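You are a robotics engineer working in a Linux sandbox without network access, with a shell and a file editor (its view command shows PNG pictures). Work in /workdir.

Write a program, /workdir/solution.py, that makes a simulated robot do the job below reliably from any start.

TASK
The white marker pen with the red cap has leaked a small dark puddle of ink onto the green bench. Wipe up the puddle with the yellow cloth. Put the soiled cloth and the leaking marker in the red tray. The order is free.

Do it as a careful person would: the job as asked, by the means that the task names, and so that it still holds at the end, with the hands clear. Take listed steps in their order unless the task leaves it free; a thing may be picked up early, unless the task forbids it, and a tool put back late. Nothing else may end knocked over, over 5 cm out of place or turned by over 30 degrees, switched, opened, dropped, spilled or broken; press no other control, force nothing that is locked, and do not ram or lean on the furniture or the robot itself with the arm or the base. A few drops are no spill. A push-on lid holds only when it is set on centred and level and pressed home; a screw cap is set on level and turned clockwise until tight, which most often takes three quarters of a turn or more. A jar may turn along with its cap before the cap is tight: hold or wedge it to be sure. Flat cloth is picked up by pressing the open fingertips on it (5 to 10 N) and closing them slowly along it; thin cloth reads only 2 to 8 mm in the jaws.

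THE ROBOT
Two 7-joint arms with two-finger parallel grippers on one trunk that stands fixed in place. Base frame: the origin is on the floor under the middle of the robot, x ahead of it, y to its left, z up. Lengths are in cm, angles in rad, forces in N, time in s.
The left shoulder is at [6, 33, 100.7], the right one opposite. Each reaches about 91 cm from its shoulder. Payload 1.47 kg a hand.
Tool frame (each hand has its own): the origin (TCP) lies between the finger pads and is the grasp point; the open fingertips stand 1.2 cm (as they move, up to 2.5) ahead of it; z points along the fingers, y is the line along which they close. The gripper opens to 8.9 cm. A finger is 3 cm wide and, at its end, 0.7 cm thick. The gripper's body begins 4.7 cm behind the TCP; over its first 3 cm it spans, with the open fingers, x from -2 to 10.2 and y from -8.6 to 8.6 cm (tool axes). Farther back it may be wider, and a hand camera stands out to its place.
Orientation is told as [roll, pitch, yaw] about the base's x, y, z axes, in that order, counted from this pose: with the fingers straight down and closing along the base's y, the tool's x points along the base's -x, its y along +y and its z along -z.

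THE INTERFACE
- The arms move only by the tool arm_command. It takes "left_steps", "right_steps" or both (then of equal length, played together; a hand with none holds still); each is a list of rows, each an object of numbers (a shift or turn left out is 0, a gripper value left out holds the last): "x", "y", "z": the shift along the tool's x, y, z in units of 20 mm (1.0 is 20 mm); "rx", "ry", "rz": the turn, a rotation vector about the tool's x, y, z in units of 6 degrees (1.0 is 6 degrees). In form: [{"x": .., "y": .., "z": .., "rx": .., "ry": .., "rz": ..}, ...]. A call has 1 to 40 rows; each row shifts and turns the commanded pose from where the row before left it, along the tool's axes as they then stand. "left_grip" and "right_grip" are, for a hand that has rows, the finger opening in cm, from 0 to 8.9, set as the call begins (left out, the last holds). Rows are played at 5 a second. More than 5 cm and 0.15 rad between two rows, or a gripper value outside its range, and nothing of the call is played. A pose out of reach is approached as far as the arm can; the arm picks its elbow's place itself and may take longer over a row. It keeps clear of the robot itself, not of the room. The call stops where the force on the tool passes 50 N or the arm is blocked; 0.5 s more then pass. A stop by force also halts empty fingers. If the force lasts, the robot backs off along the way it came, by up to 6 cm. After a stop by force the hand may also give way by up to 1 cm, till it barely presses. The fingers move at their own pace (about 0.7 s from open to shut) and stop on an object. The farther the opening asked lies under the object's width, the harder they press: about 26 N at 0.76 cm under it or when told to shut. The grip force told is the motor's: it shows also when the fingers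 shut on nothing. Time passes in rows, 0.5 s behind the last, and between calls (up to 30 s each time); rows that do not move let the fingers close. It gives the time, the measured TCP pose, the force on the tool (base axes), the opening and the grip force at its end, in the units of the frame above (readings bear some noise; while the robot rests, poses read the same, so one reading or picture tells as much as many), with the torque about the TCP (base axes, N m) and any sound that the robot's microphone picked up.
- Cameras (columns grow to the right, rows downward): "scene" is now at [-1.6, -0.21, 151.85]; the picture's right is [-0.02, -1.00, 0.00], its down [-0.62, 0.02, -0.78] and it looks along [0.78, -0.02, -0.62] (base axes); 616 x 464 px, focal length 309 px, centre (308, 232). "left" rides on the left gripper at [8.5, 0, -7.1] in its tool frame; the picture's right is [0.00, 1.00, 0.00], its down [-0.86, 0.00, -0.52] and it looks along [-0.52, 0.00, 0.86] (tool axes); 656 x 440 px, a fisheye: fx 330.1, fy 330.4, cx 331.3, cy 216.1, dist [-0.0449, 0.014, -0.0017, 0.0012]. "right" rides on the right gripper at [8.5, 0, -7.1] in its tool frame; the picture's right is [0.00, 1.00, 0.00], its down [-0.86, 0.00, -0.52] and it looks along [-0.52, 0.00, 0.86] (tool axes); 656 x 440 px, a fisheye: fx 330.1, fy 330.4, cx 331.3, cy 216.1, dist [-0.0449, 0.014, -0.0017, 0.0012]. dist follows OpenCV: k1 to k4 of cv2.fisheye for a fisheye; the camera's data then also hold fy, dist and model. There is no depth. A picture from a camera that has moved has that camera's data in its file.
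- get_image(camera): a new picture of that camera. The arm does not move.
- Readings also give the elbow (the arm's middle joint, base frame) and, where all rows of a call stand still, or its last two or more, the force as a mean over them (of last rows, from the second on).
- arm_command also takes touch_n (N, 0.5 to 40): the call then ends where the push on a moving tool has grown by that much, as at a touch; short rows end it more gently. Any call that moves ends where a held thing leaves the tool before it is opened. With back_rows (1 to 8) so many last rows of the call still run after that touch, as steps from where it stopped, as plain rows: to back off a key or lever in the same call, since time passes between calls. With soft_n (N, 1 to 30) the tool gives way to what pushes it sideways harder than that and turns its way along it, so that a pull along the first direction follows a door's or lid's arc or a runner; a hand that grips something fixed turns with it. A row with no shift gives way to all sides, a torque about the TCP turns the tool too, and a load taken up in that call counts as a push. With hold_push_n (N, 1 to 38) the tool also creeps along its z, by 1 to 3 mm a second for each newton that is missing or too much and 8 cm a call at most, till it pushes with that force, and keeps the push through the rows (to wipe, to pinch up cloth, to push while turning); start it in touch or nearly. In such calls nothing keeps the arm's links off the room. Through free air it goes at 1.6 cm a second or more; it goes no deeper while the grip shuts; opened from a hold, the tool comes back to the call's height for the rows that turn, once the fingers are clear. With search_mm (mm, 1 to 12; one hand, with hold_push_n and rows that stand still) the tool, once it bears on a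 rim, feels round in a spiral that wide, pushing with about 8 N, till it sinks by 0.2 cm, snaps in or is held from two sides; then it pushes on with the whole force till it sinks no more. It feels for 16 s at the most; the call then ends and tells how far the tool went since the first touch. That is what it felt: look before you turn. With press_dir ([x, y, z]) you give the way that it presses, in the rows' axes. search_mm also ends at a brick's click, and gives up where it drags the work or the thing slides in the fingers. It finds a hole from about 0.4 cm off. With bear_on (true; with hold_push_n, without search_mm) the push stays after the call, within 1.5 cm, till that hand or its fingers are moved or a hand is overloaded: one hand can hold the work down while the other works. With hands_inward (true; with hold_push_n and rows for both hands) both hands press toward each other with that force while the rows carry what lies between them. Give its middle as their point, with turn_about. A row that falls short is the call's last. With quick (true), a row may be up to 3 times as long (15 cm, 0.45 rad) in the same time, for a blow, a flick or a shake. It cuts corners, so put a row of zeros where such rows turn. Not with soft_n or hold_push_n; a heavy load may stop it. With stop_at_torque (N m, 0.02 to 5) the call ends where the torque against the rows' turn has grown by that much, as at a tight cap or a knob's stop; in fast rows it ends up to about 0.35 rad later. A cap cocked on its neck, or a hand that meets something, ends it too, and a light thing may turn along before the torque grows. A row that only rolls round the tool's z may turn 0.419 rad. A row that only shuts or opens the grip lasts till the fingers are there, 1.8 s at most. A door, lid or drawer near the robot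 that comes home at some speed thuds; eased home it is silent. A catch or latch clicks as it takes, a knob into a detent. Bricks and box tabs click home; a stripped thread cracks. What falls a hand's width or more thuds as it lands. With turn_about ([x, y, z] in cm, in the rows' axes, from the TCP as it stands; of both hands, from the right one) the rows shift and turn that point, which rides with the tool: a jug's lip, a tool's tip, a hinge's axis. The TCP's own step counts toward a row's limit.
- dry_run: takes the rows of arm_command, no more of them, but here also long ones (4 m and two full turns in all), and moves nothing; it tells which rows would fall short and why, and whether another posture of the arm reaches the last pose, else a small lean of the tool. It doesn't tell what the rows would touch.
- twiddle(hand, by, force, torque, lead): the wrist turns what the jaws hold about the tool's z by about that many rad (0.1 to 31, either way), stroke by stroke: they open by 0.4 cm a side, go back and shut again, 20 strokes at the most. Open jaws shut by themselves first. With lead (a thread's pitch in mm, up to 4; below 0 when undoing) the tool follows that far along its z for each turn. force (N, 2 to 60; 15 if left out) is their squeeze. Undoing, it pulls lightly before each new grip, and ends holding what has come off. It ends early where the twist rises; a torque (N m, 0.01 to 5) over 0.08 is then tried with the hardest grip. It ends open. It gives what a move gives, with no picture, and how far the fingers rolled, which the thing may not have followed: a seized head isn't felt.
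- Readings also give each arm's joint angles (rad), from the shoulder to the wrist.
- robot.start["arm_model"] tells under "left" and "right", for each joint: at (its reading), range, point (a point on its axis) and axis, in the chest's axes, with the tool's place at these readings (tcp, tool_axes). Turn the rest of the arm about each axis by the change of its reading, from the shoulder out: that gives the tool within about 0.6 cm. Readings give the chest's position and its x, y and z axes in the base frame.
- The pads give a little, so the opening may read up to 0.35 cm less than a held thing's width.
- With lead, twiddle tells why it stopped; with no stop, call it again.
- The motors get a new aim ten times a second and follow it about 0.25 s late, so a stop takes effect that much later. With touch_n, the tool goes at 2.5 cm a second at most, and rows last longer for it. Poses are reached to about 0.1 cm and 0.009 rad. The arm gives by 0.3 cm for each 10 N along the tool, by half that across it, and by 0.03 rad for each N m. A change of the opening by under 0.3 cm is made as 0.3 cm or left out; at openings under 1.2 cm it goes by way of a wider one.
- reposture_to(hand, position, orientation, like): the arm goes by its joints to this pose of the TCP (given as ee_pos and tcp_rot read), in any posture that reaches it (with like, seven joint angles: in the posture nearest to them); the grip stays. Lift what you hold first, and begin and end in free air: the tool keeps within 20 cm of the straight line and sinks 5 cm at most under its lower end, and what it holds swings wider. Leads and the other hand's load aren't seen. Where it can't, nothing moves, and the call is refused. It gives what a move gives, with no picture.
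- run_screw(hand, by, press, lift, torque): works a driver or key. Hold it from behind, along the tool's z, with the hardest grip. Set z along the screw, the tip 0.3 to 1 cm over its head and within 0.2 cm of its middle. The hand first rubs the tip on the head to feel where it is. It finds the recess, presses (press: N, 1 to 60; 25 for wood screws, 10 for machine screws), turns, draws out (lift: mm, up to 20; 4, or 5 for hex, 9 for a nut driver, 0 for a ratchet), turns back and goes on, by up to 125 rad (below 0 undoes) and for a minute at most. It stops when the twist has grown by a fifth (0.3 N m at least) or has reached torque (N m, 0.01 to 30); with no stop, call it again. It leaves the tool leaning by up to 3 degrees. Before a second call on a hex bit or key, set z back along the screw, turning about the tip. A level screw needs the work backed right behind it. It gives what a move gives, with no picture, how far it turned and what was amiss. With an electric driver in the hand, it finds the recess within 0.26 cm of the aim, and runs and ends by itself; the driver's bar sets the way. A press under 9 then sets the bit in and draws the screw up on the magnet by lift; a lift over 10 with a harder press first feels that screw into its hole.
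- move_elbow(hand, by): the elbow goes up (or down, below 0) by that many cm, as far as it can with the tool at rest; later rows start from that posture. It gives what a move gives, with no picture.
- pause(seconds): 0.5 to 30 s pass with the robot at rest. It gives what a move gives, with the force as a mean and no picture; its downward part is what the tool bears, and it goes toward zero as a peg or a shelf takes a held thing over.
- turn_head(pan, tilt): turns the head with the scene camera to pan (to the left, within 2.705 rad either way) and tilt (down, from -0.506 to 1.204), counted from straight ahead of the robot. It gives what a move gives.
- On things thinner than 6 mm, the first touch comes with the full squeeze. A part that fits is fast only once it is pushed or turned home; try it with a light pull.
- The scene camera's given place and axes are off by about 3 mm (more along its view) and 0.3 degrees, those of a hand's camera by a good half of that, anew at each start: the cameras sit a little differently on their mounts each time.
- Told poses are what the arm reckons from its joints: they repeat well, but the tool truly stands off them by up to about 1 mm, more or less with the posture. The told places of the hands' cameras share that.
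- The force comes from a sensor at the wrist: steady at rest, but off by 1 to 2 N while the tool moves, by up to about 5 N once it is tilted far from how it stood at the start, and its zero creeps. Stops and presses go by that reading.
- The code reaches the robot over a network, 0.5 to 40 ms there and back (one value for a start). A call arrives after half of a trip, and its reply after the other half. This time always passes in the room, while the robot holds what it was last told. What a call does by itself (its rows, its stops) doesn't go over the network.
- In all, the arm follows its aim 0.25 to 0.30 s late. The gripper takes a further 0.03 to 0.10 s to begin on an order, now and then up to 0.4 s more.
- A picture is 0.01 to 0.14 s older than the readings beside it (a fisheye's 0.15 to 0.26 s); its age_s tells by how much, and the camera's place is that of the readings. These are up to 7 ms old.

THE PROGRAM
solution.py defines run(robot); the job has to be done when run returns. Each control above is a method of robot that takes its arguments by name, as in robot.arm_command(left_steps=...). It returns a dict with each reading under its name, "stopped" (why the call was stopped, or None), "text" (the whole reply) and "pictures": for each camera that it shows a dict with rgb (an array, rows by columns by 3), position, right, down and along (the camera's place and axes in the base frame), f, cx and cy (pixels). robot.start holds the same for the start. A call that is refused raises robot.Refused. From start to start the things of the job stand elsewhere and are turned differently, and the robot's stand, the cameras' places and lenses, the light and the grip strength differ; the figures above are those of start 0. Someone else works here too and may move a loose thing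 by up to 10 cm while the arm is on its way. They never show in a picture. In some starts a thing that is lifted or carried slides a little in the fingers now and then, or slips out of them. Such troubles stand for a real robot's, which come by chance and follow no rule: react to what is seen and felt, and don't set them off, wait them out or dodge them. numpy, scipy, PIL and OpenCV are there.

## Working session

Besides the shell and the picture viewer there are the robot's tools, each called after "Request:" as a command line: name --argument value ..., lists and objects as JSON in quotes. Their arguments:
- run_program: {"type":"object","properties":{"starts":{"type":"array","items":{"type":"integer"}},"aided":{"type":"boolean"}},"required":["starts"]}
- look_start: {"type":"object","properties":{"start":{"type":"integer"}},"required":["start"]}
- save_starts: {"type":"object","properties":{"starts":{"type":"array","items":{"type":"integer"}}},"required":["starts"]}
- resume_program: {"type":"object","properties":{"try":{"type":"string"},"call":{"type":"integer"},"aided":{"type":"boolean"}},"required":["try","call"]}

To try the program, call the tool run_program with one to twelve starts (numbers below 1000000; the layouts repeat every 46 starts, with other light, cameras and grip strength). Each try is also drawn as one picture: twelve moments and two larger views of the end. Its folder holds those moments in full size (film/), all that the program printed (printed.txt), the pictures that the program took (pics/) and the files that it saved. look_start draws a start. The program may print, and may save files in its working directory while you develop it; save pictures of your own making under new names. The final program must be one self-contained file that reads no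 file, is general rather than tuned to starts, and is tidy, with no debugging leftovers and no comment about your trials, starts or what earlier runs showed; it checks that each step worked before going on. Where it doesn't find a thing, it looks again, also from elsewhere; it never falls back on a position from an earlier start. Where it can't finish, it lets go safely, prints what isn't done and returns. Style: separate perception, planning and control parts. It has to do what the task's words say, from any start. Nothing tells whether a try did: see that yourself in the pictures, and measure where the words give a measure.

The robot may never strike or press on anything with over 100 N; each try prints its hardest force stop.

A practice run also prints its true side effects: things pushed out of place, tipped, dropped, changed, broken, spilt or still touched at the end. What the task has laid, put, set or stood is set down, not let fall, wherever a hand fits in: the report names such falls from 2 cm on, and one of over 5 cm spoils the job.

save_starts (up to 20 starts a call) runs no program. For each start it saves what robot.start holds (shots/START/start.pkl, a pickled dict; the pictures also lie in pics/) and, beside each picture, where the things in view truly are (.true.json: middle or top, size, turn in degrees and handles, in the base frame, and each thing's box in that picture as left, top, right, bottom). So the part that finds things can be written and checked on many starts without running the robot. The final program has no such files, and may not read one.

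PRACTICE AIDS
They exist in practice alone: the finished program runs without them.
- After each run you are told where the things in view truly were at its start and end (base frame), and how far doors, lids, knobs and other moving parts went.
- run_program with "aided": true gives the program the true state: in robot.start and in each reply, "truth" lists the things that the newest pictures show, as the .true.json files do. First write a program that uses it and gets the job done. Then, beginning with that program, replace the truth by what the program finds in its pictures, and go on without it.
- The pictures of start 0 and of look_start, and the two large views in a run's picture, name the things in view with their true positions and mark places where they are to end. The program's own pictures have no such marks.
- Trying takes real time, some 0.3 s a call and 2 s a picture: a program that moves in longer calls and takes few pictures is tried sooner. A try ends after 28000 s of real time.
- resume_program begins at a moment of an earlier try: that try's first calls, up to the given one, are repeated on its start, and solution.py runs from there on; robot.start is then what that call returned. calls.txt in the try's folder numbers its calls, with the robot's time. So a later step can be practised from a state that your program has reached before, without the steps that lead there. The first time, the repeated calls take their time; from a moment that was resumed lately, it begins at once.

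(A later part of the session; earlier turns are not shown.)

```bash
cd /workdir; cat > /tmp/sum.py <<'E'
import json,glob,pickle,os
import numpy as np, cv2
for s in sorted(int(x) for x in os.listdir('shots')):
    d=pickle.load(open(f'shots/{s}/start.pkl','rb'))
    th={}
    for f in glob.glob(f'shots/{s}/pics/*.true.json'):
        for t in json.load(open(f))['things']:
            th[(t['name'],tuple(t['centre']))]=t
    print(s,'L',d['left_ee_pos'],'R',d['right_ee_pos'],'chest',d['chest position'],d['head pan, tilt'])
    for (n,c),t in th.items():
        print('    ',n,c,t.get('size'),t.get('yaw'),t.get('corners',''))
E
python3 /tmp/sum.py
```

```text
0 L [37.68, 10.65, 106.76] R [35.32, -16.91, 112.35] chest [0.0, 0.02, 100.71] [-0.024, 0.672]
     cleaning cloth (61.8, 19.8, 76.1) None None [[71.3, 12.0, 76.1], [69.4, 29.6, 76.1], [51.7, 27.8, 76.1], [53.7, 10.2, 76.1]]
     reject tray (75.0, -17.0, 78.7) [22.0, 19.0, 5.5] 0.0 
     marker pen (68.7, -30.8, 76.9) [13.5, 2.0, 1.8] -173.0 
     thumb screw (64.8, 0.5, 76.8) [2.1, 2.1, 1.6] -10.0 
     thumb screw (67.2, 4.2, 76.8) [2.1, 2.1, 1.6] 170.0 
     thumb screw (67.8, -1.0, 76.8) [2.1, 2.1, 1.6] 60.0 
1 L [37.71, 10.59, 113.37] R [39.68, -23.85, 106.0] chest [0.0, 0.01, 100.71] [-0.059, 1.007]
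     cleaning cloth (56.8, 19.8, 76.1) None None [[66.3, 12.0, 76.1], [64.4, 29.6, 76.1], [46.7, 27.8, 76.1], [48.7, 10.2, 76.1]]
     reject tray (70.0, -17.0, 78.7) [22.0, 19.0, 5.5] 0.0 
     marker pen (64.4, -34.5, 76.9) [13.5, 2.0, 1.8] -173.0 
     lamp bracket (57.2, -45.6, 84.6) [7.6, 2.9, 5.6] 112.0 
     lamp bracket (58.2, -48.1, 90.0) [7.6, 2.9, 5.6] 85.0 
     lamp bracket (55.4, -49.9, 89.6) [7.6, 2.9, 5.6] 83.0 
     lamp bracket (59.6, -45.7, 87.4) [7.6, 2.9, 5.6] -99.0 
     lamp bracket (55.6, -46.2, 83.1) [7.6, 2.9, 5.6] -26.0 
     lamp bracket (55.5, -48.9, 84.1) [7.6, 2.9, 5.6] -45.0 
     lamp bracket (60.8, -46.9, 84.1) [7.6, 2.9, 5.6] 6.0 
     lamp bracket (56.5, -53.4, 86.0) [7.6, 2.9, 5.6] -24.0 
     lamp bracket (62.5, -44.6, 81.4) [7.6, 2.9, 5.6] 176.0 
     lamp bracket (67.6, -43.4, 87.5) [7.6, 2.9, 5.6] -123.0 
     lamp bracket (58.3, -46.5, 79.9) [7.6, 2.9, 5.6] 26.0 
     lamp bracket (55.4, -53.8, 85.3) [7.6, 2.9, 5.6] -117.0 
     lamp bracket (57.1, -48.1, 77.8) [7.6, 2.9, 5.6] -88.0 
2 L [36.7, 13.72, 107.86] R [36.44, -14.32, 109.31] chest [0.0, -0.02, 100.7] [-0.113, 0.862]
     cleaning cloth (66.8, 24.8, 76.1) None None [[76.3, 17.0, 76.1], [74.4, 34.6, 76.1], [56.7, 32.8, 76.1], [58.7, 15.2, 76.1]]
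     reject tray (80.0, -12.0, 78.7) [22.0, 19.0, 5.5] 0.0 
     marker pen (71.4, -29.4, 76.9) [13.5, 2.0, 1.8] 16.0 
3 L [42.07, 19.31, 103.41] R [39.41, -24.2, 110.39] chest [0.01, -0.01, 100.69] [0.127, 0.812]
4 L [37.98, 9.73, 106.4] R [42.04, -26.57, 112.23] chest [0.0, 0.0, 100.71] [-0.188, 0.66]
5 L [38.81, 5.22, 106.11] R [37.45, -27.2, 110.2] chest [-0.0, 0.0, 100.69] [-0.295, 0.97]
     cleaning cloth (66.8, 14.8, 76.1) None None [[76.3, 7.0, 76.1], [74.4, 24.6, 76.1], [56.7, 22.8, 76.1], [58.7, 5.2, 76.1]]
     reject tray (80.0, -22.0, 78.7) [22.0, 19.0, 5.5] 0.0 
     marker pen (61.0, -37.4, 76.9) [13.5, 2.0, 1.8] -155.0 
     thumb screw (69.8, -4.5, 76.8) [2.1, 2.1, 1.6] -10.0 
     lamp bracket (65.4, -54.9, 89.6) [7.6, 2.9, 5.6] 83.0 
6 L [44.32, 13.4, 103.88] R [37.82, -26.67, 111.61] chest [-0.0, -0.01, 100.69] [-0.068, 0.707]
7 L [38.26, 8.31, 107.89] R [38.27, -25.92, 112.15] chest [-0.01, 0.01, 100.69] [0.079, 0.864]
     cleaning cloth (66.8, 19.8, 76.1) None None [[76.3, 12.0, 76.1], [74.4, 29.6, 76.1], [56.7, 27.8, 76.1], [58.7, 10.2, 76.1]]
     reject tray (78.5, -17.4, 78.7) [22.0, 19.0, 5.5] 87.0 
     marker pen (59.7, -27.5, 76.9) [13.5, 2.0, 1.8] 133.0 
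     lamp bracket (65.4, -49.9, 89.6) [7.6, 2.9, 5.6] 83.0 
     lamp bracket (68.2, -48.1, 90.0) [7.6, 2.9, 5.6] 85.0 
     lamp bracket (67.2, -45.6, 84.6) [7.6, 2.9, 5.6] 112.0 
     lamp bracket (65.5, -48.9, 84.1) [7.6, 2.9, 5.6] -45.0 
8 L [37.55, 11.04, 110.52] R [39.15, -24.68, 105.05] chest [-0.0, -0.01, 100.73] [0.072, 0.831]
     cleaning cloth (66.8, 19.8, 76.1) None None [[76.3, 12.0, 76.1], [74.4, 29.6, 76.1], [56.7, 27.8, 76.1], [58.7, 10.2, 76.1]]
     reject tray (80.0, -17.0, 78.7) [22.0, 19.0, 5.5] 0.0 
     marker pen (64.2, -25.6, 76.9) [13.5, 2.0, 1.8] 94.0 
     lamp bracket (65.4, -49.9, 89.6) [7.6, 2.9, 5.6] 83.0 
     lamp bracket (67.2, -45.6, 84.6) [7.6, 2.9, 5.6] 112.0 
     lamp bracket (68.2, -48.1, 90.0) [7.6, 2.9, 5.6] 85.0 
     lamp bracket (65.6, -46.2, 83.1) [7.6, 2.9, 5.6] -26.0 
     lamp bracket (65.5, -48.9, 84.1) [7.6, 2.9, 5.6] -45.0 
     lamp bracket (69.6, -45.7, 87.4) [7.6, 2.9, 5.6] -99.0 
     lamp bracket (66.5, -53.4, 86.0) [7.6, 2.9, 5.6] -24.0 
     lamp bracket (65.4, -53.8, 85.3) [7.6, 2.9, 5.6] -117.0 
     lamp bracket (70.8, -46.9, 84.1) [7.6, 2.9, 5.6] 6.0 
     lamp bracket (68.3, -46.5, 79.9) [7.6, 2.9, 5.6] 26.0 
     lamp bracket (67.1, -48.1, 77.8) [7.6, 2.9, 5.6] -88.0 
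     lamp bracket (72.5, -44.6, 81.4) [7.6, 2.9, 5.6] 176.0 
9 L [38.55, 6.71, 112.24] R [37.1, -27.68, 113.22] chest [-0.01, 0.01, 100.71] [0.127, 0.74]
     cleaning cloth (56.8, 19.8, 76.1) None None [[66.3, 12.0, 76.1], [64.4, 29.6, 76.1], [46.7, 27.8, 76.1], [48.7, 10.2, 76.1]]
     reject tray (70.0, -17.0, 78.7) [22.0, 19.0, 5.5] 0.0 
     marker pen (52.0, -32.0, 76.9) [13.5, 2.0, 1.8] -20.0 
     lamp bracket (58.2, -48.1, 90.0) [7.6, 2.9, 5.6] 85.0 
     lamp bracket (55.4, -49.9, 89.6) [7.6, 2.9, 5.6] 83.0 
     lamp bracket (57.2, -45.6, 84.6) [7.6, 2.9, 5.6] 112.0 
     lamp bracket (59.6, -45.7, 87.4) [7.6, 2.9, 5.6] -99.0 
     lamp bracket (55.5, -48.9, 84.1) [7.6, 2.9, 5.6] -45.0 
     lamp bracket (55.6, -46.2, 83.1) [7.6, 2.9, 5.6] -26.0 
     lamp bracket (60.8, -46.9, 84.1) [7.6, 2.9, 5.6] 6.0 
     lamp bracket (56.5, -53.4, 86.0) [7.6, 2.9, 5.6] -24.0 
     thumb screw (59.8, 0.5, 76.8) [2.1, 2.1, 1.6] -10.0 
     lamp bracket (55.4, -53.8, 85.3) [7.6, 2.9, 5.6] -117.0 
     lamp bracket (67.6, -43.4, 87.5) [7.6, 2.9, 5.6] -123.0 
     thumb screw (62.2, 4.2, 76.8) [2.1, 2.1, 1.6] 170.0 
     lamp bracket (58.3, -46.5, 79.9) [7.6, 2.9, 5.6] 26.0 
10 L [38.18, 8.96, 106.37] R [39.43, -24.25, 106.59] chest [-0.01, -0.02, 100.69] [-0.014, 0.648]
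     cleaning cloth (66.8, 19.8, 76.1) None None [[76.3, 12.0, 76.1], [74.4, 29.6, 76.1], [56.7, 27.8, 76.1], [58.7, 10.2, 76.1]]
     reject tray (80.0, -17.0, 78.7) [22.0, 19.0, 5.5] 0.0 
     marker pen (59.1, -22.6, 76.9) [13.5, 2.0, 1.8] 103.0 
     lamp bracket (65.4, -49.9, 89.6) [7.6, 2.9, 5.6] 83.0 
     lamp bracket (67.2, -45.6, 84.6) [7.6, 2.9, 5.6] 112.0 
     lamp bracket (68.2, -48.1, 90.0) [7.6, 2.9, 5.6] 85.0 
     lamp bracket (65.6, -46.2, 83.1) [7.6, 2.9, 5.6] -26.0 
     lamp bracket (65.5, -48.9, 84.1) [7.6, 2.9, 5.6] -45.0 
     lamp bracket (69.6, -45.7, 87.4) [7.6, 2.9, 5.6] -99.0 
     lamp bracket (66.5, -53.4, 86.0) [7.6, 2.9, 5.6] -24.0 
     thumb screw (69.8, 0.5, 76.8) [2.1, 2.1, 1.6] -10.0 
     lamp bracket (70.8, -46.9, 84.1) [7.6, 2.9, 5.6] 6.0 
     lamp bracket (65.4, -53.8, 85.3) [7.6, 2.9, 5.6] -117.0 
11 L [37.42, 11.75, 113.12] R [40.81, -21.72, 104.16] chest [0.0, -0.01, 100.7] [0.113, 0.644]
     cleaning cloth (66.8, 14.8, 76.1) None None [[76.3, 7.0, 76.1], [74.4, 24.6, 76.1], [56.7, 22.8, 76.1], [58.7, 5.2, 76.1]]
     reject tray (80.0, -22.0, 78.7) [22.0, 19.0, 5.5] 0.0 
     marker pen (61.6, -29.0, 76.9) [13.5, 2.0, 1.8] 128.0 
     lamp bracket (67.2, -50.6, 84.6) [7.6, 2.9, 5.6] 112.0 
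     thumb screw (69.8, -4.5, 76.8) [2.1, 2.1, 1.6] -10.0 
     lamp bracket (65.4, -54.9, 89.6) [7.6, 2.9, 5.6] 83.0 
     lamp bracket (65.6, -51.2, 83.1) [7.6, 2.9, 5.6] -26.0 
     lamp bracket (68.2, -53.1, 90.0) [7.6, 2.9, 5.6] 85.0 
     lamp bracket (69.6, -50.7, 87.4) [7.6, 2.9, 5.6] -99.0 
12 L [37.98, 9.75, 111.43] R [36.06, -28.96, 108.92] chest [0.01, 0.01, 100.71] [-0.258, 0.726]
     cleaning cloth (66.8, 14.8, 76.1) None None [[76.3, 7.0, 76.1], [74.4, 24.6, 76.1], [56.7, 22.8, 76.1], [58.7, 5.2, 76.1]]
     reject tray (80.0, -22.0, 78.7) [22.0, 19.0, 5.5] 0.0 
     marker pen (57.5, -29.7, 76.9) [13.5, 2.0, 1.8] -102.0 
     lamp bracket (65.4, -54.9, 89.6) [7.6, 2.9, 5.6] 83.0 
     lamp bracket (67.2, -50.6, 84.6) [7.6, 2.9, 5.6] 112.0 
     lamp bracket (68.2, -53.1, 90.0) [7.6, 2.9, 5.6] 85.0 
13 L [37.33, 11.91, 107.12] R [35.11, -17.4, 113.18] chest [0.01, 0.0, 100.7] [-0.002, 0.696]
14 L [37.85, 10.07, 113.46] R [39.93, -23.34, 103.77] chest [0.01, 0.0, 100.71] [-0.079, 0.965]
     cleaning cloth (56.8, 24.8, 76.1) None None [[66.3, 17.0, 76.1], [64.4, 34.6, 76.1], [46.7, 32.8, 76.1], [48.7, 15.2, 76.1]]
     reject tray (70.0, -12.0, 78.7) [22.0, 19.0, 5.5] 0.0 
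     marker pen (52.2, -19.3, 76.9) [13.5, 2.0, 1.8] -64.0 
     lamp bracket (57.2, -40.6, 84.6) [7.6, 2.9, 5.6] 112.0 
     lamp bracket (58.2, -43.1, 90.0) [7.6, 2.9, 5.6] 85.0 
     lamp bracket (55.4, -44.9, 89.6) [7.6, 2.9, 5.6] 83.0 
     lamp bracket (59.6, -40.7, 87.4) [7.6, 2.9, 5.6] -99.0 
     lamp bracket (55.6, -41.2, 83.1) [7.6, 2.9, 5.6] -26.0 
     lamp bracket (55.5, -43.9, 84.1) [7.6, 2.9, 5.6] -45.0 
     lamp bracket (60.8, -41.9, 84.1) [7.6, 2.9, 5.6] 6.0 
     lamp bracket (56.5, -48.4, 86.0) [7.6, 2.9, 5.6] -24.0 
     lamp bracket (55.4, -48.8, 85.3) [7.6, 2.9, 5.6] -117.0 
     lamp bracket (62.5, -39.6, 81.4) [7.6, 2.9, 5.6] 176.0 
     lamp bracket (58.3, -41.5, 79.9) [7.6, 2.9, 5.6] 26.0 
     lamp bracket (67.6, -38.4, 87.5) [7.6, 2.9, 5.6] -123.0 
     lamp bracket (57.1, -43.1, 77.8) [7.6, 2.9, 5.6] -88.0 
15 L [44.92, 11.18, 103.15] R [37.88, -26.6, 109.83] chest [0.01, -0.01, 100.72] [0.11, 0.867]
16 L [37.48, 11.19, 110.0] R [43.99, -21.92, 110.19] chest [-0.01, -0.0, 100.71] [-0.031, 0.887]
     cleaning cloth (66.8, 19.8, 76.1) None None [[76.3, 12.0, 76.1], [74.4, 29.6, 76.1], [56.7, 27.8, 76.1], [58.7, 10.2, 76.1]]
     reject tray (80.0, -17.0, 78.7) [22.0, 19.0, 5.5] 0.0 
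     marker pen (65.4, -30.9, 76.9) [13.5, 2.0, 1.8] 79.0 
     lamp bracket (68.2, -48.1, 90.0) [7.6, 2.9, 5.6] 85.0 
     lamp bracket (67.2, -45.6, 84.6) [7.6, 2.9, 5.6] 112.0 
     lamp bracket (65.4, -49.9, 89.6) [7.6, 2.9, 5.6] 83.0 
     lamp bracket (69.6, -45.7, 87.4) [7.6, 2.9, 5.6] -99.0 
     lamp bracket (65.6, -46.2, 83.1) [7.6, 2.9, 5.6] -26.0 
     lamp bracket (65.5, -48.9, 84.1) [7.6, 2.9, 5.6] -45.0 
     lamp bracket (70.8, -46.9, 84.1) [7.6, 2.9, 5.6] 6.0 
17 L [45.96, 5.8, 100.64] R [40.36, -22.66, 105.15] chest [0.01, -0.02, 100.71] [-0.106, 0.777]
18 L [37.68, 10.61, 109.36] R [41.4, -20.68, 106.67] chest [0.02, 0.0, 100.7] [0.147, 0.754]
     cleaning cloth (61.8, 24.8, 76.1) None None [[71.3, 17.0, 76.1], [69.4, 34.6, 76.1], [51.7, 32.8, 76.1], [53.7, 15.2, 76.1]]
     reject tray (75.0, -12.0, 78.7) [22.0, 19.0, 5.5] 0.0 
     marker pen (62.9, -30.1, 76.9) [13.5, 2.0, 1.8] 19.0 
     lamp bracket (60.4, -44.9, 89.6) [7.6, 2.9, 5.6] 83.0 
     lamp bracket (62.2, -40.6, 84.6) [7.6, 2.9, 5.6] 112.0 
     lamp bracket (63.2, -43.1, 90.0) [7.6, 2.9, 5.6] 85.0 
     lamp bracket (64.6, -40.7, 87.4) [7.6, 2.9, 5.6] -99.0 
     lamp bracket (60.6, -41.2, 83.1) [7.6, 2.9, 5.6] -26.0 
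     lamp bracket (60.5, -43.9, 84.1) [7.6, 2.9, 5.6] -45.0 
     lamp bracket (65.8, -41.9, 84.1) [7.6, 2.9, 5.6] 6.0 
     lamp bracket (61.5, -48.4, 86.0) [7.6, 2.9, 5.6] -24.0 
     lamp bracket (60.4, -48.8, 85.3) [7.6, 2.9, 5.6] -117.0 
     lamp bracket (63.3, -41.5, 79.9) [7.6, 2.9, 5.6] 26.0 
     lamp bracket (67.5, -39.6, 81.4) [7.6, 2.9, 5.6] 176.0 
     lamp bracket (72.6, -38.4, 87.5) [7.6, 2.9, 5.6] -123.0 
     lamp bracket (62.1, -43.1, 77.8) [7.6, 2.9, 5.6] -88.0 
19 L [37.72, 10.59, 109.24] R [39.37, -24.3, 106.89] chest [0.01, 0.0, 100.7] [-0.005, 0.864]
     cleaning cloth (61.8, 14.8, 76.1) None None [[71.3, 7.0, 76.1], [69.4, 24.6, 76.1], [51.7, 22.8, 76.1], [53.7, 5.2, 76.1]]
     reject tray (75.0, -22.0, 78.7) [22.0, 19.0, 5.5] 0.0 
     marker pen (62.5, -35.8, 76.9) [13.5, 2.0, 1.8] -9.0 
     lamp bracket (62.2, -50.6, 84.6) [7.6, 2.9, 5.6] 112.0 
     lamp bracket (63.2, -53.1, 90.0) [7.6, 2.9, 5.6] 85.0 
     lamp bracket (60.4, -54.9, 89.6) [7.6, 2.9, 5.6] 83.0 
     lamp bracket (64.6, -50.7, 87.4) [7.6, 2.9, 5.6] -99.0 
     lamp bracket (60.6, -51.2, 83.1) [7.6, 2.9, 5.6] -26.0 
     lamp bracket (60.5, -53.9, 84.1) [7.6, 2.9, 5.6] -45.0 
     lamp bracket (65.8, -51.9, 84.1) [7.6, 2.9, 5.6] 6.0 
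     thumb screw (64.8, -4.5, 76.8) [2.1, 2.1, 1.6] -10.0 
     lamp bracket (67.5, -49.6, 81.4) [7.6, 2.9, 5.6] 176.0 
     lamp bracket (61.5, -58.4, 86.0) [7.6, 2.9, 5.6] -24.0 
20 L [37.17, 12.36, 112.41] R [33.99, -19.39, 112.02] chest [0.01, -0.0, 100.69] [-0.243, 0.778]
     cleaning cloth (66.8, 14.8, 76.1) None None [[76.3, 7.0, 76.1], [74.4, 24.6, 76.1], [56.7, 22.8, 76.1], [58.7, 5.2, 76.1]]
     reject tray (80.0, -22.0, 78.7) [22.0, 19.0, 5.5] 0.0 
     marker pen (60.2, -23.5, 76.9) [13.5, 2.0, 1.8] -180.0 
21 L [37.57, 10.93, 109.55] R [42.33, -26.05, 112.73] chest [0.0, -0.01, 100.71] [0.155, 1.033]
     cleaning cloth (61.8, 19.8, 76.1) None None [[71.3, 12.0, 76.1], [69.4, 29.6, 76.1], [51.7, 27.8, 76.1], [53.7, 10.2, 76.1]]
     reject tray (75.0, -17.0, 78.7) [22.0, 19.0, 5.5] 0.0 
     marker pen (55.6, -19.8, 76.9) [13.5, 2.0, 1.8] -171.0 
     lamp bracket (63.2, -48.1, 90.0) [7.6, 2.9, 5.6] 85.0 
     lamp bracket (60.4, -49.9, 89.6) [7.6, 2.9, 5.6] 83.0 
     lamp bracket (62.2, -45.6, 84.6) [7.6, 2.9, 5.6] 112.0 
     lamp bracket (64.6, -45.7, 87.4) [7.6, 2.9, 5.6] -99.0 
     lamp bracket (60.6, -46.2, 83.1) [7.6, 2.9, 5.6] -26.0 
     lamp bracket (60.5, -48.9, 84.1) [7.6, 2.9, 5.6] -45.0 
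     lamp bracket (65.8, -46.9, 84.1) [7.6, 2.9, 5.6] 6.0 
     lamp bracket (61.5, -53.4, 86.0) [7.6, 2.9, 5.6] -24.0 
     lamp bracket (60.4, -53.8, 85.3) [7.6, 2.9, 5.6] -117.0 
     lamp bracket (72.6, -43.4, 87.5) [7.6, 2.9, 5.6] -123.0 
     lamp bracket (67.5, -44.6, 81.4) [7.6, 2.9, 5.6] 176.0 
     lamp bracket (63.3, -46.5, 79.9) [7.6, 2.9, 5.6] 26.0 
     thumb screw (64.8, 0.5, 76.8) [2.1, 2.1, 1.6] -10.0 
22 L [44.88, 11.25, 103.94] R [37.22, -27.5, 112.26] chest [-0.0, 0.01, 100.7] [-0.225, 0.96]
23 L [37.89, 9.79, 107.46] R [34.35, -18.81, 113.51] chest [0.0, -0.01, 100.7] [-0.119, 0.867]
     cleaning cloth (66.8, 24.8, 76.1) None None [[76.3, 17.0, 76.1], [74.4, 34.6, 76.1], [56.7, 32.8, 76.1], [58.7, 15.2, 76.1]]
     reject tray (80.0, -12.0, 78.7) [22.0, 19.0, 5.5] 0.0 
     marker pen (70.2, -24.1, 76.9) [13.5, 2.0, 1.8] 2.0 
     thumb screw (69.8, 5.5, 76.8) [2.1, 2.1, 1.6] -10.0 
24 L [36.76, 13.5, 107.93] R [46.9, -31.25, 103.46] chest [0.0, 0.0, 100.7] [-0.042, 0.892]
     cleaning cloth (66.8, 19.8, 76.1) None None [[76.3, 12.0, 76.1], [74.4, 29.6, 76.1], [56.7, 27.8, 76.1], [58.7, 10.2, 76.1]]
     reject tray (80.0, -17.0, 78.7) [22.0, 19.0, 5.5] 0.0 
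     marker pen (61.2, -30.6, 76.9) [13.5, 2.0, 1.8] -10.0 
     lamp bracket (65.4, -49.9, 89.6) [7.6, 2.9, 5.6] 83.0 
     lamp bracket (68.2, -48.1, 90.0) [7.6, 2.9, 5.6] 85.0 
     lamp bracket (67.2, -45.6, 84.6) [7.6, 2.9, 5.6] 112.0 
     lamp bracket (65.5, -48.9, 84.1) [7.6, 2.9, 5.6] -45.0 
     lamp bracket (65.6, -46.2, 83.1) [7.6, 2.9, 5.6] -26.0 
     lamp bracket (69.6, -45.7, 87.4) [7.6, 2.9, 5.6] -99.0 
     lamp bracket (66.5, -53.4, 86.0) [7.6, 2.9, 5.6] -24.0 
     lamp bracket (70.8, -46.9, 84.1) [7.6, 2.9, 5.6] 6.0 
     lamp bracket (65.4, -53.8, 85.3) [7.6, 2.9, 5.6] -117.0 
     lamp bracket (68.3, -46.5, 79.9) [7.6, 2.9, 5.6] 26.0 
     lamp bracket (72.5, -44.6, 81.4) [7.6, 2.9, 5.6] 176.0 
     lamp bracket (67.1, -48.1, 77.8) [7.6, 2.9, 5.6] -88.0 
     lamp bracket (77.6, -43.4, 87.5) [7.6, 2.9, 5.6] -123.0 
25 L [38.12, 8.76, 111.18] R [41.04, -21.41, 108.22] chest [-0.0, -0.0, 100.69] [-0.183, 0.714]
     cleaning cloth (61.8, 19.8, 76.1) None None [[71.3, 12.0, 76.1], [69.4, 29.6, 76.1], [51.7, 27.8, 76.1], [53.7, 10.2, 76.1]]
     reject tray (75.0, -17.0, 78.7) [22.0, 19.0, 5.5] 0.0 
     marker pen (56.2, -29.3, 76.9) [13.5, 2.0, 1.8] 59.0 
     lamp bracket (62.2, -45.6, 84.6) [7.6, 2.9, 5.6] 112.0 
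     lamp bracket (63.2, -48.1, 90.0) [7.6, 2.9, 5.6] 85.0 
     lamp bracket (60.4, -49.9, 89.6) [7.6, 2.9, 5.6] 83.0 
     lamp bracket (64.6, -45.7, 87.4) [7.6, 2.9, 5.6] -99.0 
     lamp bracket (60.6, -46.2, 83.1) [7.6, 2.9, 5.6] -26.0 
     lamp bracket (60.5, -48.9, 84.1) [7.6, 2.9, 5.6] -45.0 
     lamp bracket (65.8, -46.9, 84.1) [7.6, 2.9, 5.6] 6.0 
     lamp bracket (61.5, -53.4, 86.0) [7.6, 2.9, 5.6] -24.0 
     lamp bracket (67.5, -44.6, 81.4) [7.6, 2.9, 5.6] 176.0 
     lamp bracket (72.6, -43.4, 87.5) [7.6, 2.9, 5.6] -123.0 
     lamp bracket (63.3, -46.5, 79.9) [7.6, 2.9, 5.6] 26.0 
     lamp bracket (60.4, -53.8, 85.3) [7.6, 2.9, 5.6] -117.0 
     thumb screw (64.8, 0.5, 76.8) [2.1, 2.1, 1.6] -10.0 
26 L [38.9, 4.58, 106.29] R [42.53, -27.43, 106.12] chest [0.0, -0.01, 100.72] [-0.218, 0.801]
     cleaning cloth (56.8, 14.8, 76.1) None None [[66.3, 7.0, 76.1], [64.4, 24.6, 76.1], [46.7, 22.8, 76.1], [48.7, 5.2, 76.1]]
     reject tray (70.0, -22.0, 78.7) [22.0, 19.0, 5.5] 0.0 
     marker pen (64.5, -38.2, 76.9) [13.5, 2.0, 1.8] 151.0 
     lamp bracket (57.2, -50.6, 84.6) [7.6, 2.9, 5.6] 112.0 
     lamp bracket (58.2, -53.1, 90.0) [7.6, 2.9, 5.6] 85.0 
     lamp bracket (59.6, -50.7, 87.4) [7.6, 2.9, 5.6] -99.0 
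     lamp bracket (55.4, -54.9, 89.6) [7.6, 2.9, 5.6] 83.0 
     lamp bracket (55.6, -51.2, 83.1) [7.6, 2.9, 5.6] -26.0 
     lamp bracket (55.5, -53.9, 84.1) [7.6, 2.9, 5.6] -45.0 
     lamp bracket (60.8, -51.9, 84.1) [7.6, 2.9, 5.6] 6.0 
     thumb screw (59.8, -4.5, 76.8) [2.1, 2.1, 1.6] -10.0 
     lamp bracket (67.6, -48.4, 87.5) [7.6, 2.9, 5.6] -123.0 
     lamp bracket (62.5, -49.6, 81.4) [7.6, 2.9, 5.6] 176.0 
     thumb screw (62.2, -0.8, 76.8) [2.1, 2.1, 1.6] 170.0 
     lamp bracket (56.5, -58.4, 86.0) [7.6, 2.9, 5.6] -24.0 
     lamp bracket (58.3, -51.5, 79.9) [7.6, 2.9, 5.6] 26.0 
27 L [44.62, 12.35, 105.96] R [42.61, -18.03, 103.25] chest [-0.0, 0.01, 100.7] [0.216, 0.763]
28 L [45.29, 9.54, 103.87] R [37.72, -26.76, 107.41] chest [0.01, -0.01, 100.7] [0.04, 0.942]
29 L [37.77, 10.42, 110.9] R [38.81, -25.18, 105.05] chest [0.01, -0.02, 100.71] [0.023, 0.916]
     cleaning cloth (61.8, 19.8, 76.1) None None [[71.3, 12.0, 76.1], [69.4, 29.6, 76.1], [51.7, 27.8, 76.1], [53.7, 10.2, 76.1]]
     reject tray (75.0, -17.0, 78.7) [22.0, 19.0, 5.5] 0.0 
     marker pen (53.4, -26.3, 76.9) [13.5, 2.0, 1.8] -92.0 
     lamp bracket (60.4, -49.9, 89.6) [7.6, 2.9, 5.6] 83.0 
     lamp bracket (62.2, -45.6, 84.6) [7.6, 2.9, 5.6] 112.0 
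     lamp bracket (63.2, -48.1, 90.0) [7.6, 2.9, 5.6] 85.0 
     lamp bracket (60.6, -46.2, 83.1) [7.6, 2.9, 5.6] -26.0 
     lamp bracket (64.6, -45.7, 87.4) [7.6, 2.9, 5.6] -99.0 
     lamp bracket (60.5, -48.9, 84.1) [7.6, 2.9, 5.6] -45.0 
     lamp bracket (65.8, -46.9, 84.1) [7.6, 2.9, 5.6] 6.0 
     lamp bracket (61.5, -53.4, 86.0) [7.6, 2.9, 5.6] -24.0 
     lamp bracket (60.4, -53.8, 85.3) [7.6, 2.9, 5.6] -117.0 
     lamp bracket (63.3, -46.5, 79.9) [7.6, 2.9, 5.6] 26.0 
     lamp bracket (67.5, -44.6, 81.4) [7.6, 2.9, 5.6] 176.0 
     lamp bracket (62.1, -48.1, 77.8) [7.6, 2.9, 5.6] -88.0 
     lamp bracket (72.6, -43.4, 87.5) [7.6, 2.9, 5.6] -123.0 
30 L [38.24, 8.46, 106.26] R [33.43, -20.39, 112.47] chest [-0.01, -0.01, 100.69] [-0.15, 0.969]
     cleaning cloth (61.8, 14.8, 76.1) None None [[71.3, 7.0, 76.1], [69.4, 24.6, 76.1], [51.7, 22.8, 76.1], [53.7, 5.2, 76.1]]
     reject tray (75.0, -22.0, 78.7) [22.0, 19.0, 5.5] 0.0 
     marker pen (56.8, -34.4, 76.9) [13.5, 2.0, 1.8] -79.0 
     thumb screw (64.8, -4.5, 76.8) [2.1, 2.1, 1.6] -10.0 
     thumb screw (67.2, -0.8, 76.8) [2.1, 2.1, 1.6] 170.0 
     thumb screw (67.8, -6.0, 76.8) [2.1, 2.1, 1.6] 60.0 
31 L [38.78, 5.4, 107.85] R [44.59, -29.2, 104.39] chest [0.01, -0.02, 100.7] [-0.11, 0.785]
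     cleaning cloth (61.8, 14.8, 76.1) None None [[71.3, 7.0, 76.1], [69.4, 24.6, 76.1], [51.7, 22.8, 76.1], [53.7, 5.2, 76.1]]
     reject tray (75.0, -22.0, 78.7) [22.0, 19.0, 5.5] 0.0 
     marker pen (64.7, -39.6, 76.9) [13.5, 2.0, 1.8] 172.0 
     lamp bracket (62.2, -50.6, 84.6) [7.6, 2.9, 5.6] 112.0 
     lamp bracket (63.2, -53.1, 90.0) [7.6, 2.9, 5.6] 85.0 
     lamp bracket (60.4, -54.9, 89.6) [7.6, 2.9, 5.6] 83.0 
     lamp bracket (64.6, -50.7, 87.4) [7.6, 2.9, 5.6] -99.0 
     lamp bracket (60.6, -51.2, 83.1) [7.6, 2.9, 5.6] -26.0 
     lamp bracket (60.5, -53.9, 84.1) [7.6, 2.9, 5.6] -45.0 
     lamp bracket (65.8, -51.9, 84.1) [7.6, 2.9, 5.6] 6.0 
     lamp bracket (67.5, -49.6, 81.4) [7.6, 2.9, 5.6] 176.0 
     lamp bracket (61.5, -58.4, 86.0) [7.6, 2.9, 5.6] -24.0 
     lamp bracket (72.6, -48.4, 87.5) [7.6, 2.9, 5.6] -123.0 
     lamp bracket (63.3, -51.5, 79.9) [7.6, 2.9, 5.6] 26.0 
     lamp bracket (60.4, -58.8, 85.3) [7.6, 2.9, 5.6] -117.0 
     lamp bracket (62.1, -53.1, 77.8) [7.6, 2.9, 5.6] -88.0 
32 L [41.19, 21.13, 109.47] R [42.82, -17.53, 103.37] chest [-0.01, -0.01, 100.7] [0.044, 1.201]
     cleaning cloth (31.8, 29.8, 76.1) None None [[41.3, 22.0, 76.1], [39.4, 39.6, 76.1], [21.7, 37.8, 76.1], [23.7, 20.2, 76.1]]
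     reject tray (45.0, -7.0, 78.7) [22.0, 19.0, 5.5] 0.0 
     marker pen (36.4, -24.0, 76.9) [13.5, 2.0, 1.8] -4.0 
     lamp bracket (43.9, -35.8, 88.7) [7.6, 2.9, 5.6] -76.0 
     lamp bracket (42.6, -33.4, 87.5) [7.6, 2.9, 5.6] -123.0 
     lamp bracket (34.6, -35.7, 87.4) [7.6, 2.9, 5.6] -99.0 
     lamp bracket (33.2, -38.1, 90.0) [7.6, 2.9, 5.6] 85.0 
     lamp bracket (42.8, -35.8, 84.3) [7.6, 2.9, 5.6] -1.0 
     lamp bracket (32.2, -35.6, 84.6) [7.6, 2.9, 5.6] 112.0 
     lamp bracket (50.6, -32.1, 80.8) [7.6, 2.9, 5.6] 18.0 
     lamp bracket (50.7, -36.2, 86.6) [7.6, 2.9, 5.6] -56.0 
     lamp bracket (43.8, -39.6, 86.5) [7.6, 2.9, 5.6] -162.0 
     lamp bracket (44.7, -39.2, 84.7) [7.6, 2.9, 5.6] 172.0 
     lamp bracket (37.5, -34.6, 81.4) [7.6, 2.9, 5.6] 176.0 
     lamp bracket (35.8, -36.9, 84.1) [7.6, 2.9, 5.6] 6.0 
     lamp bracket (41.2, -38.8, 86.2) [7.6, 2.9, 5.6] -70.0 
33 L [42.99, 17.14, 106.27] R [40.36, -22.66, 108.65] chest [-0.01, 0.0, 100.69] [-0.073, 0.944]
```

```bash
cd /workdir; mkdir -p v; cat > /tmp/mont.py <<'E'
import pickle,sys,numpy as np,cv2
def mont(ids,cam,out,cols=3):
    ims=[]
    for s in ids:
        d=pickle.load(open(f'shots/{s}/start.pkl','rb'))
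        im=np.ascontiguousarray(d['pictures'][cam]['rgb'][:,:,::-1])
        cv2.putText(im,str(s),(10,30),0,1,(0,255,255),2)
        ims.append(im)
    while len(ims)%cols: ims.append(ims[0]*0)
    cv2.imwrite(out,np.vstack([np.hstack(ims[i:i+cols]) for i in range(0,len(ims),cols)]))
mont([3,4,6,13,15,17,22,27,28],'scene','v/m1.png')
mont([3,4,6,13,15,17,22,27,28],'right','v/m2.png')
mont([1,2,5,7,8,9,12,32,33],'right','v/m3.png')
E
python3 /tmp/mont.py
```

```text
(no output)
```

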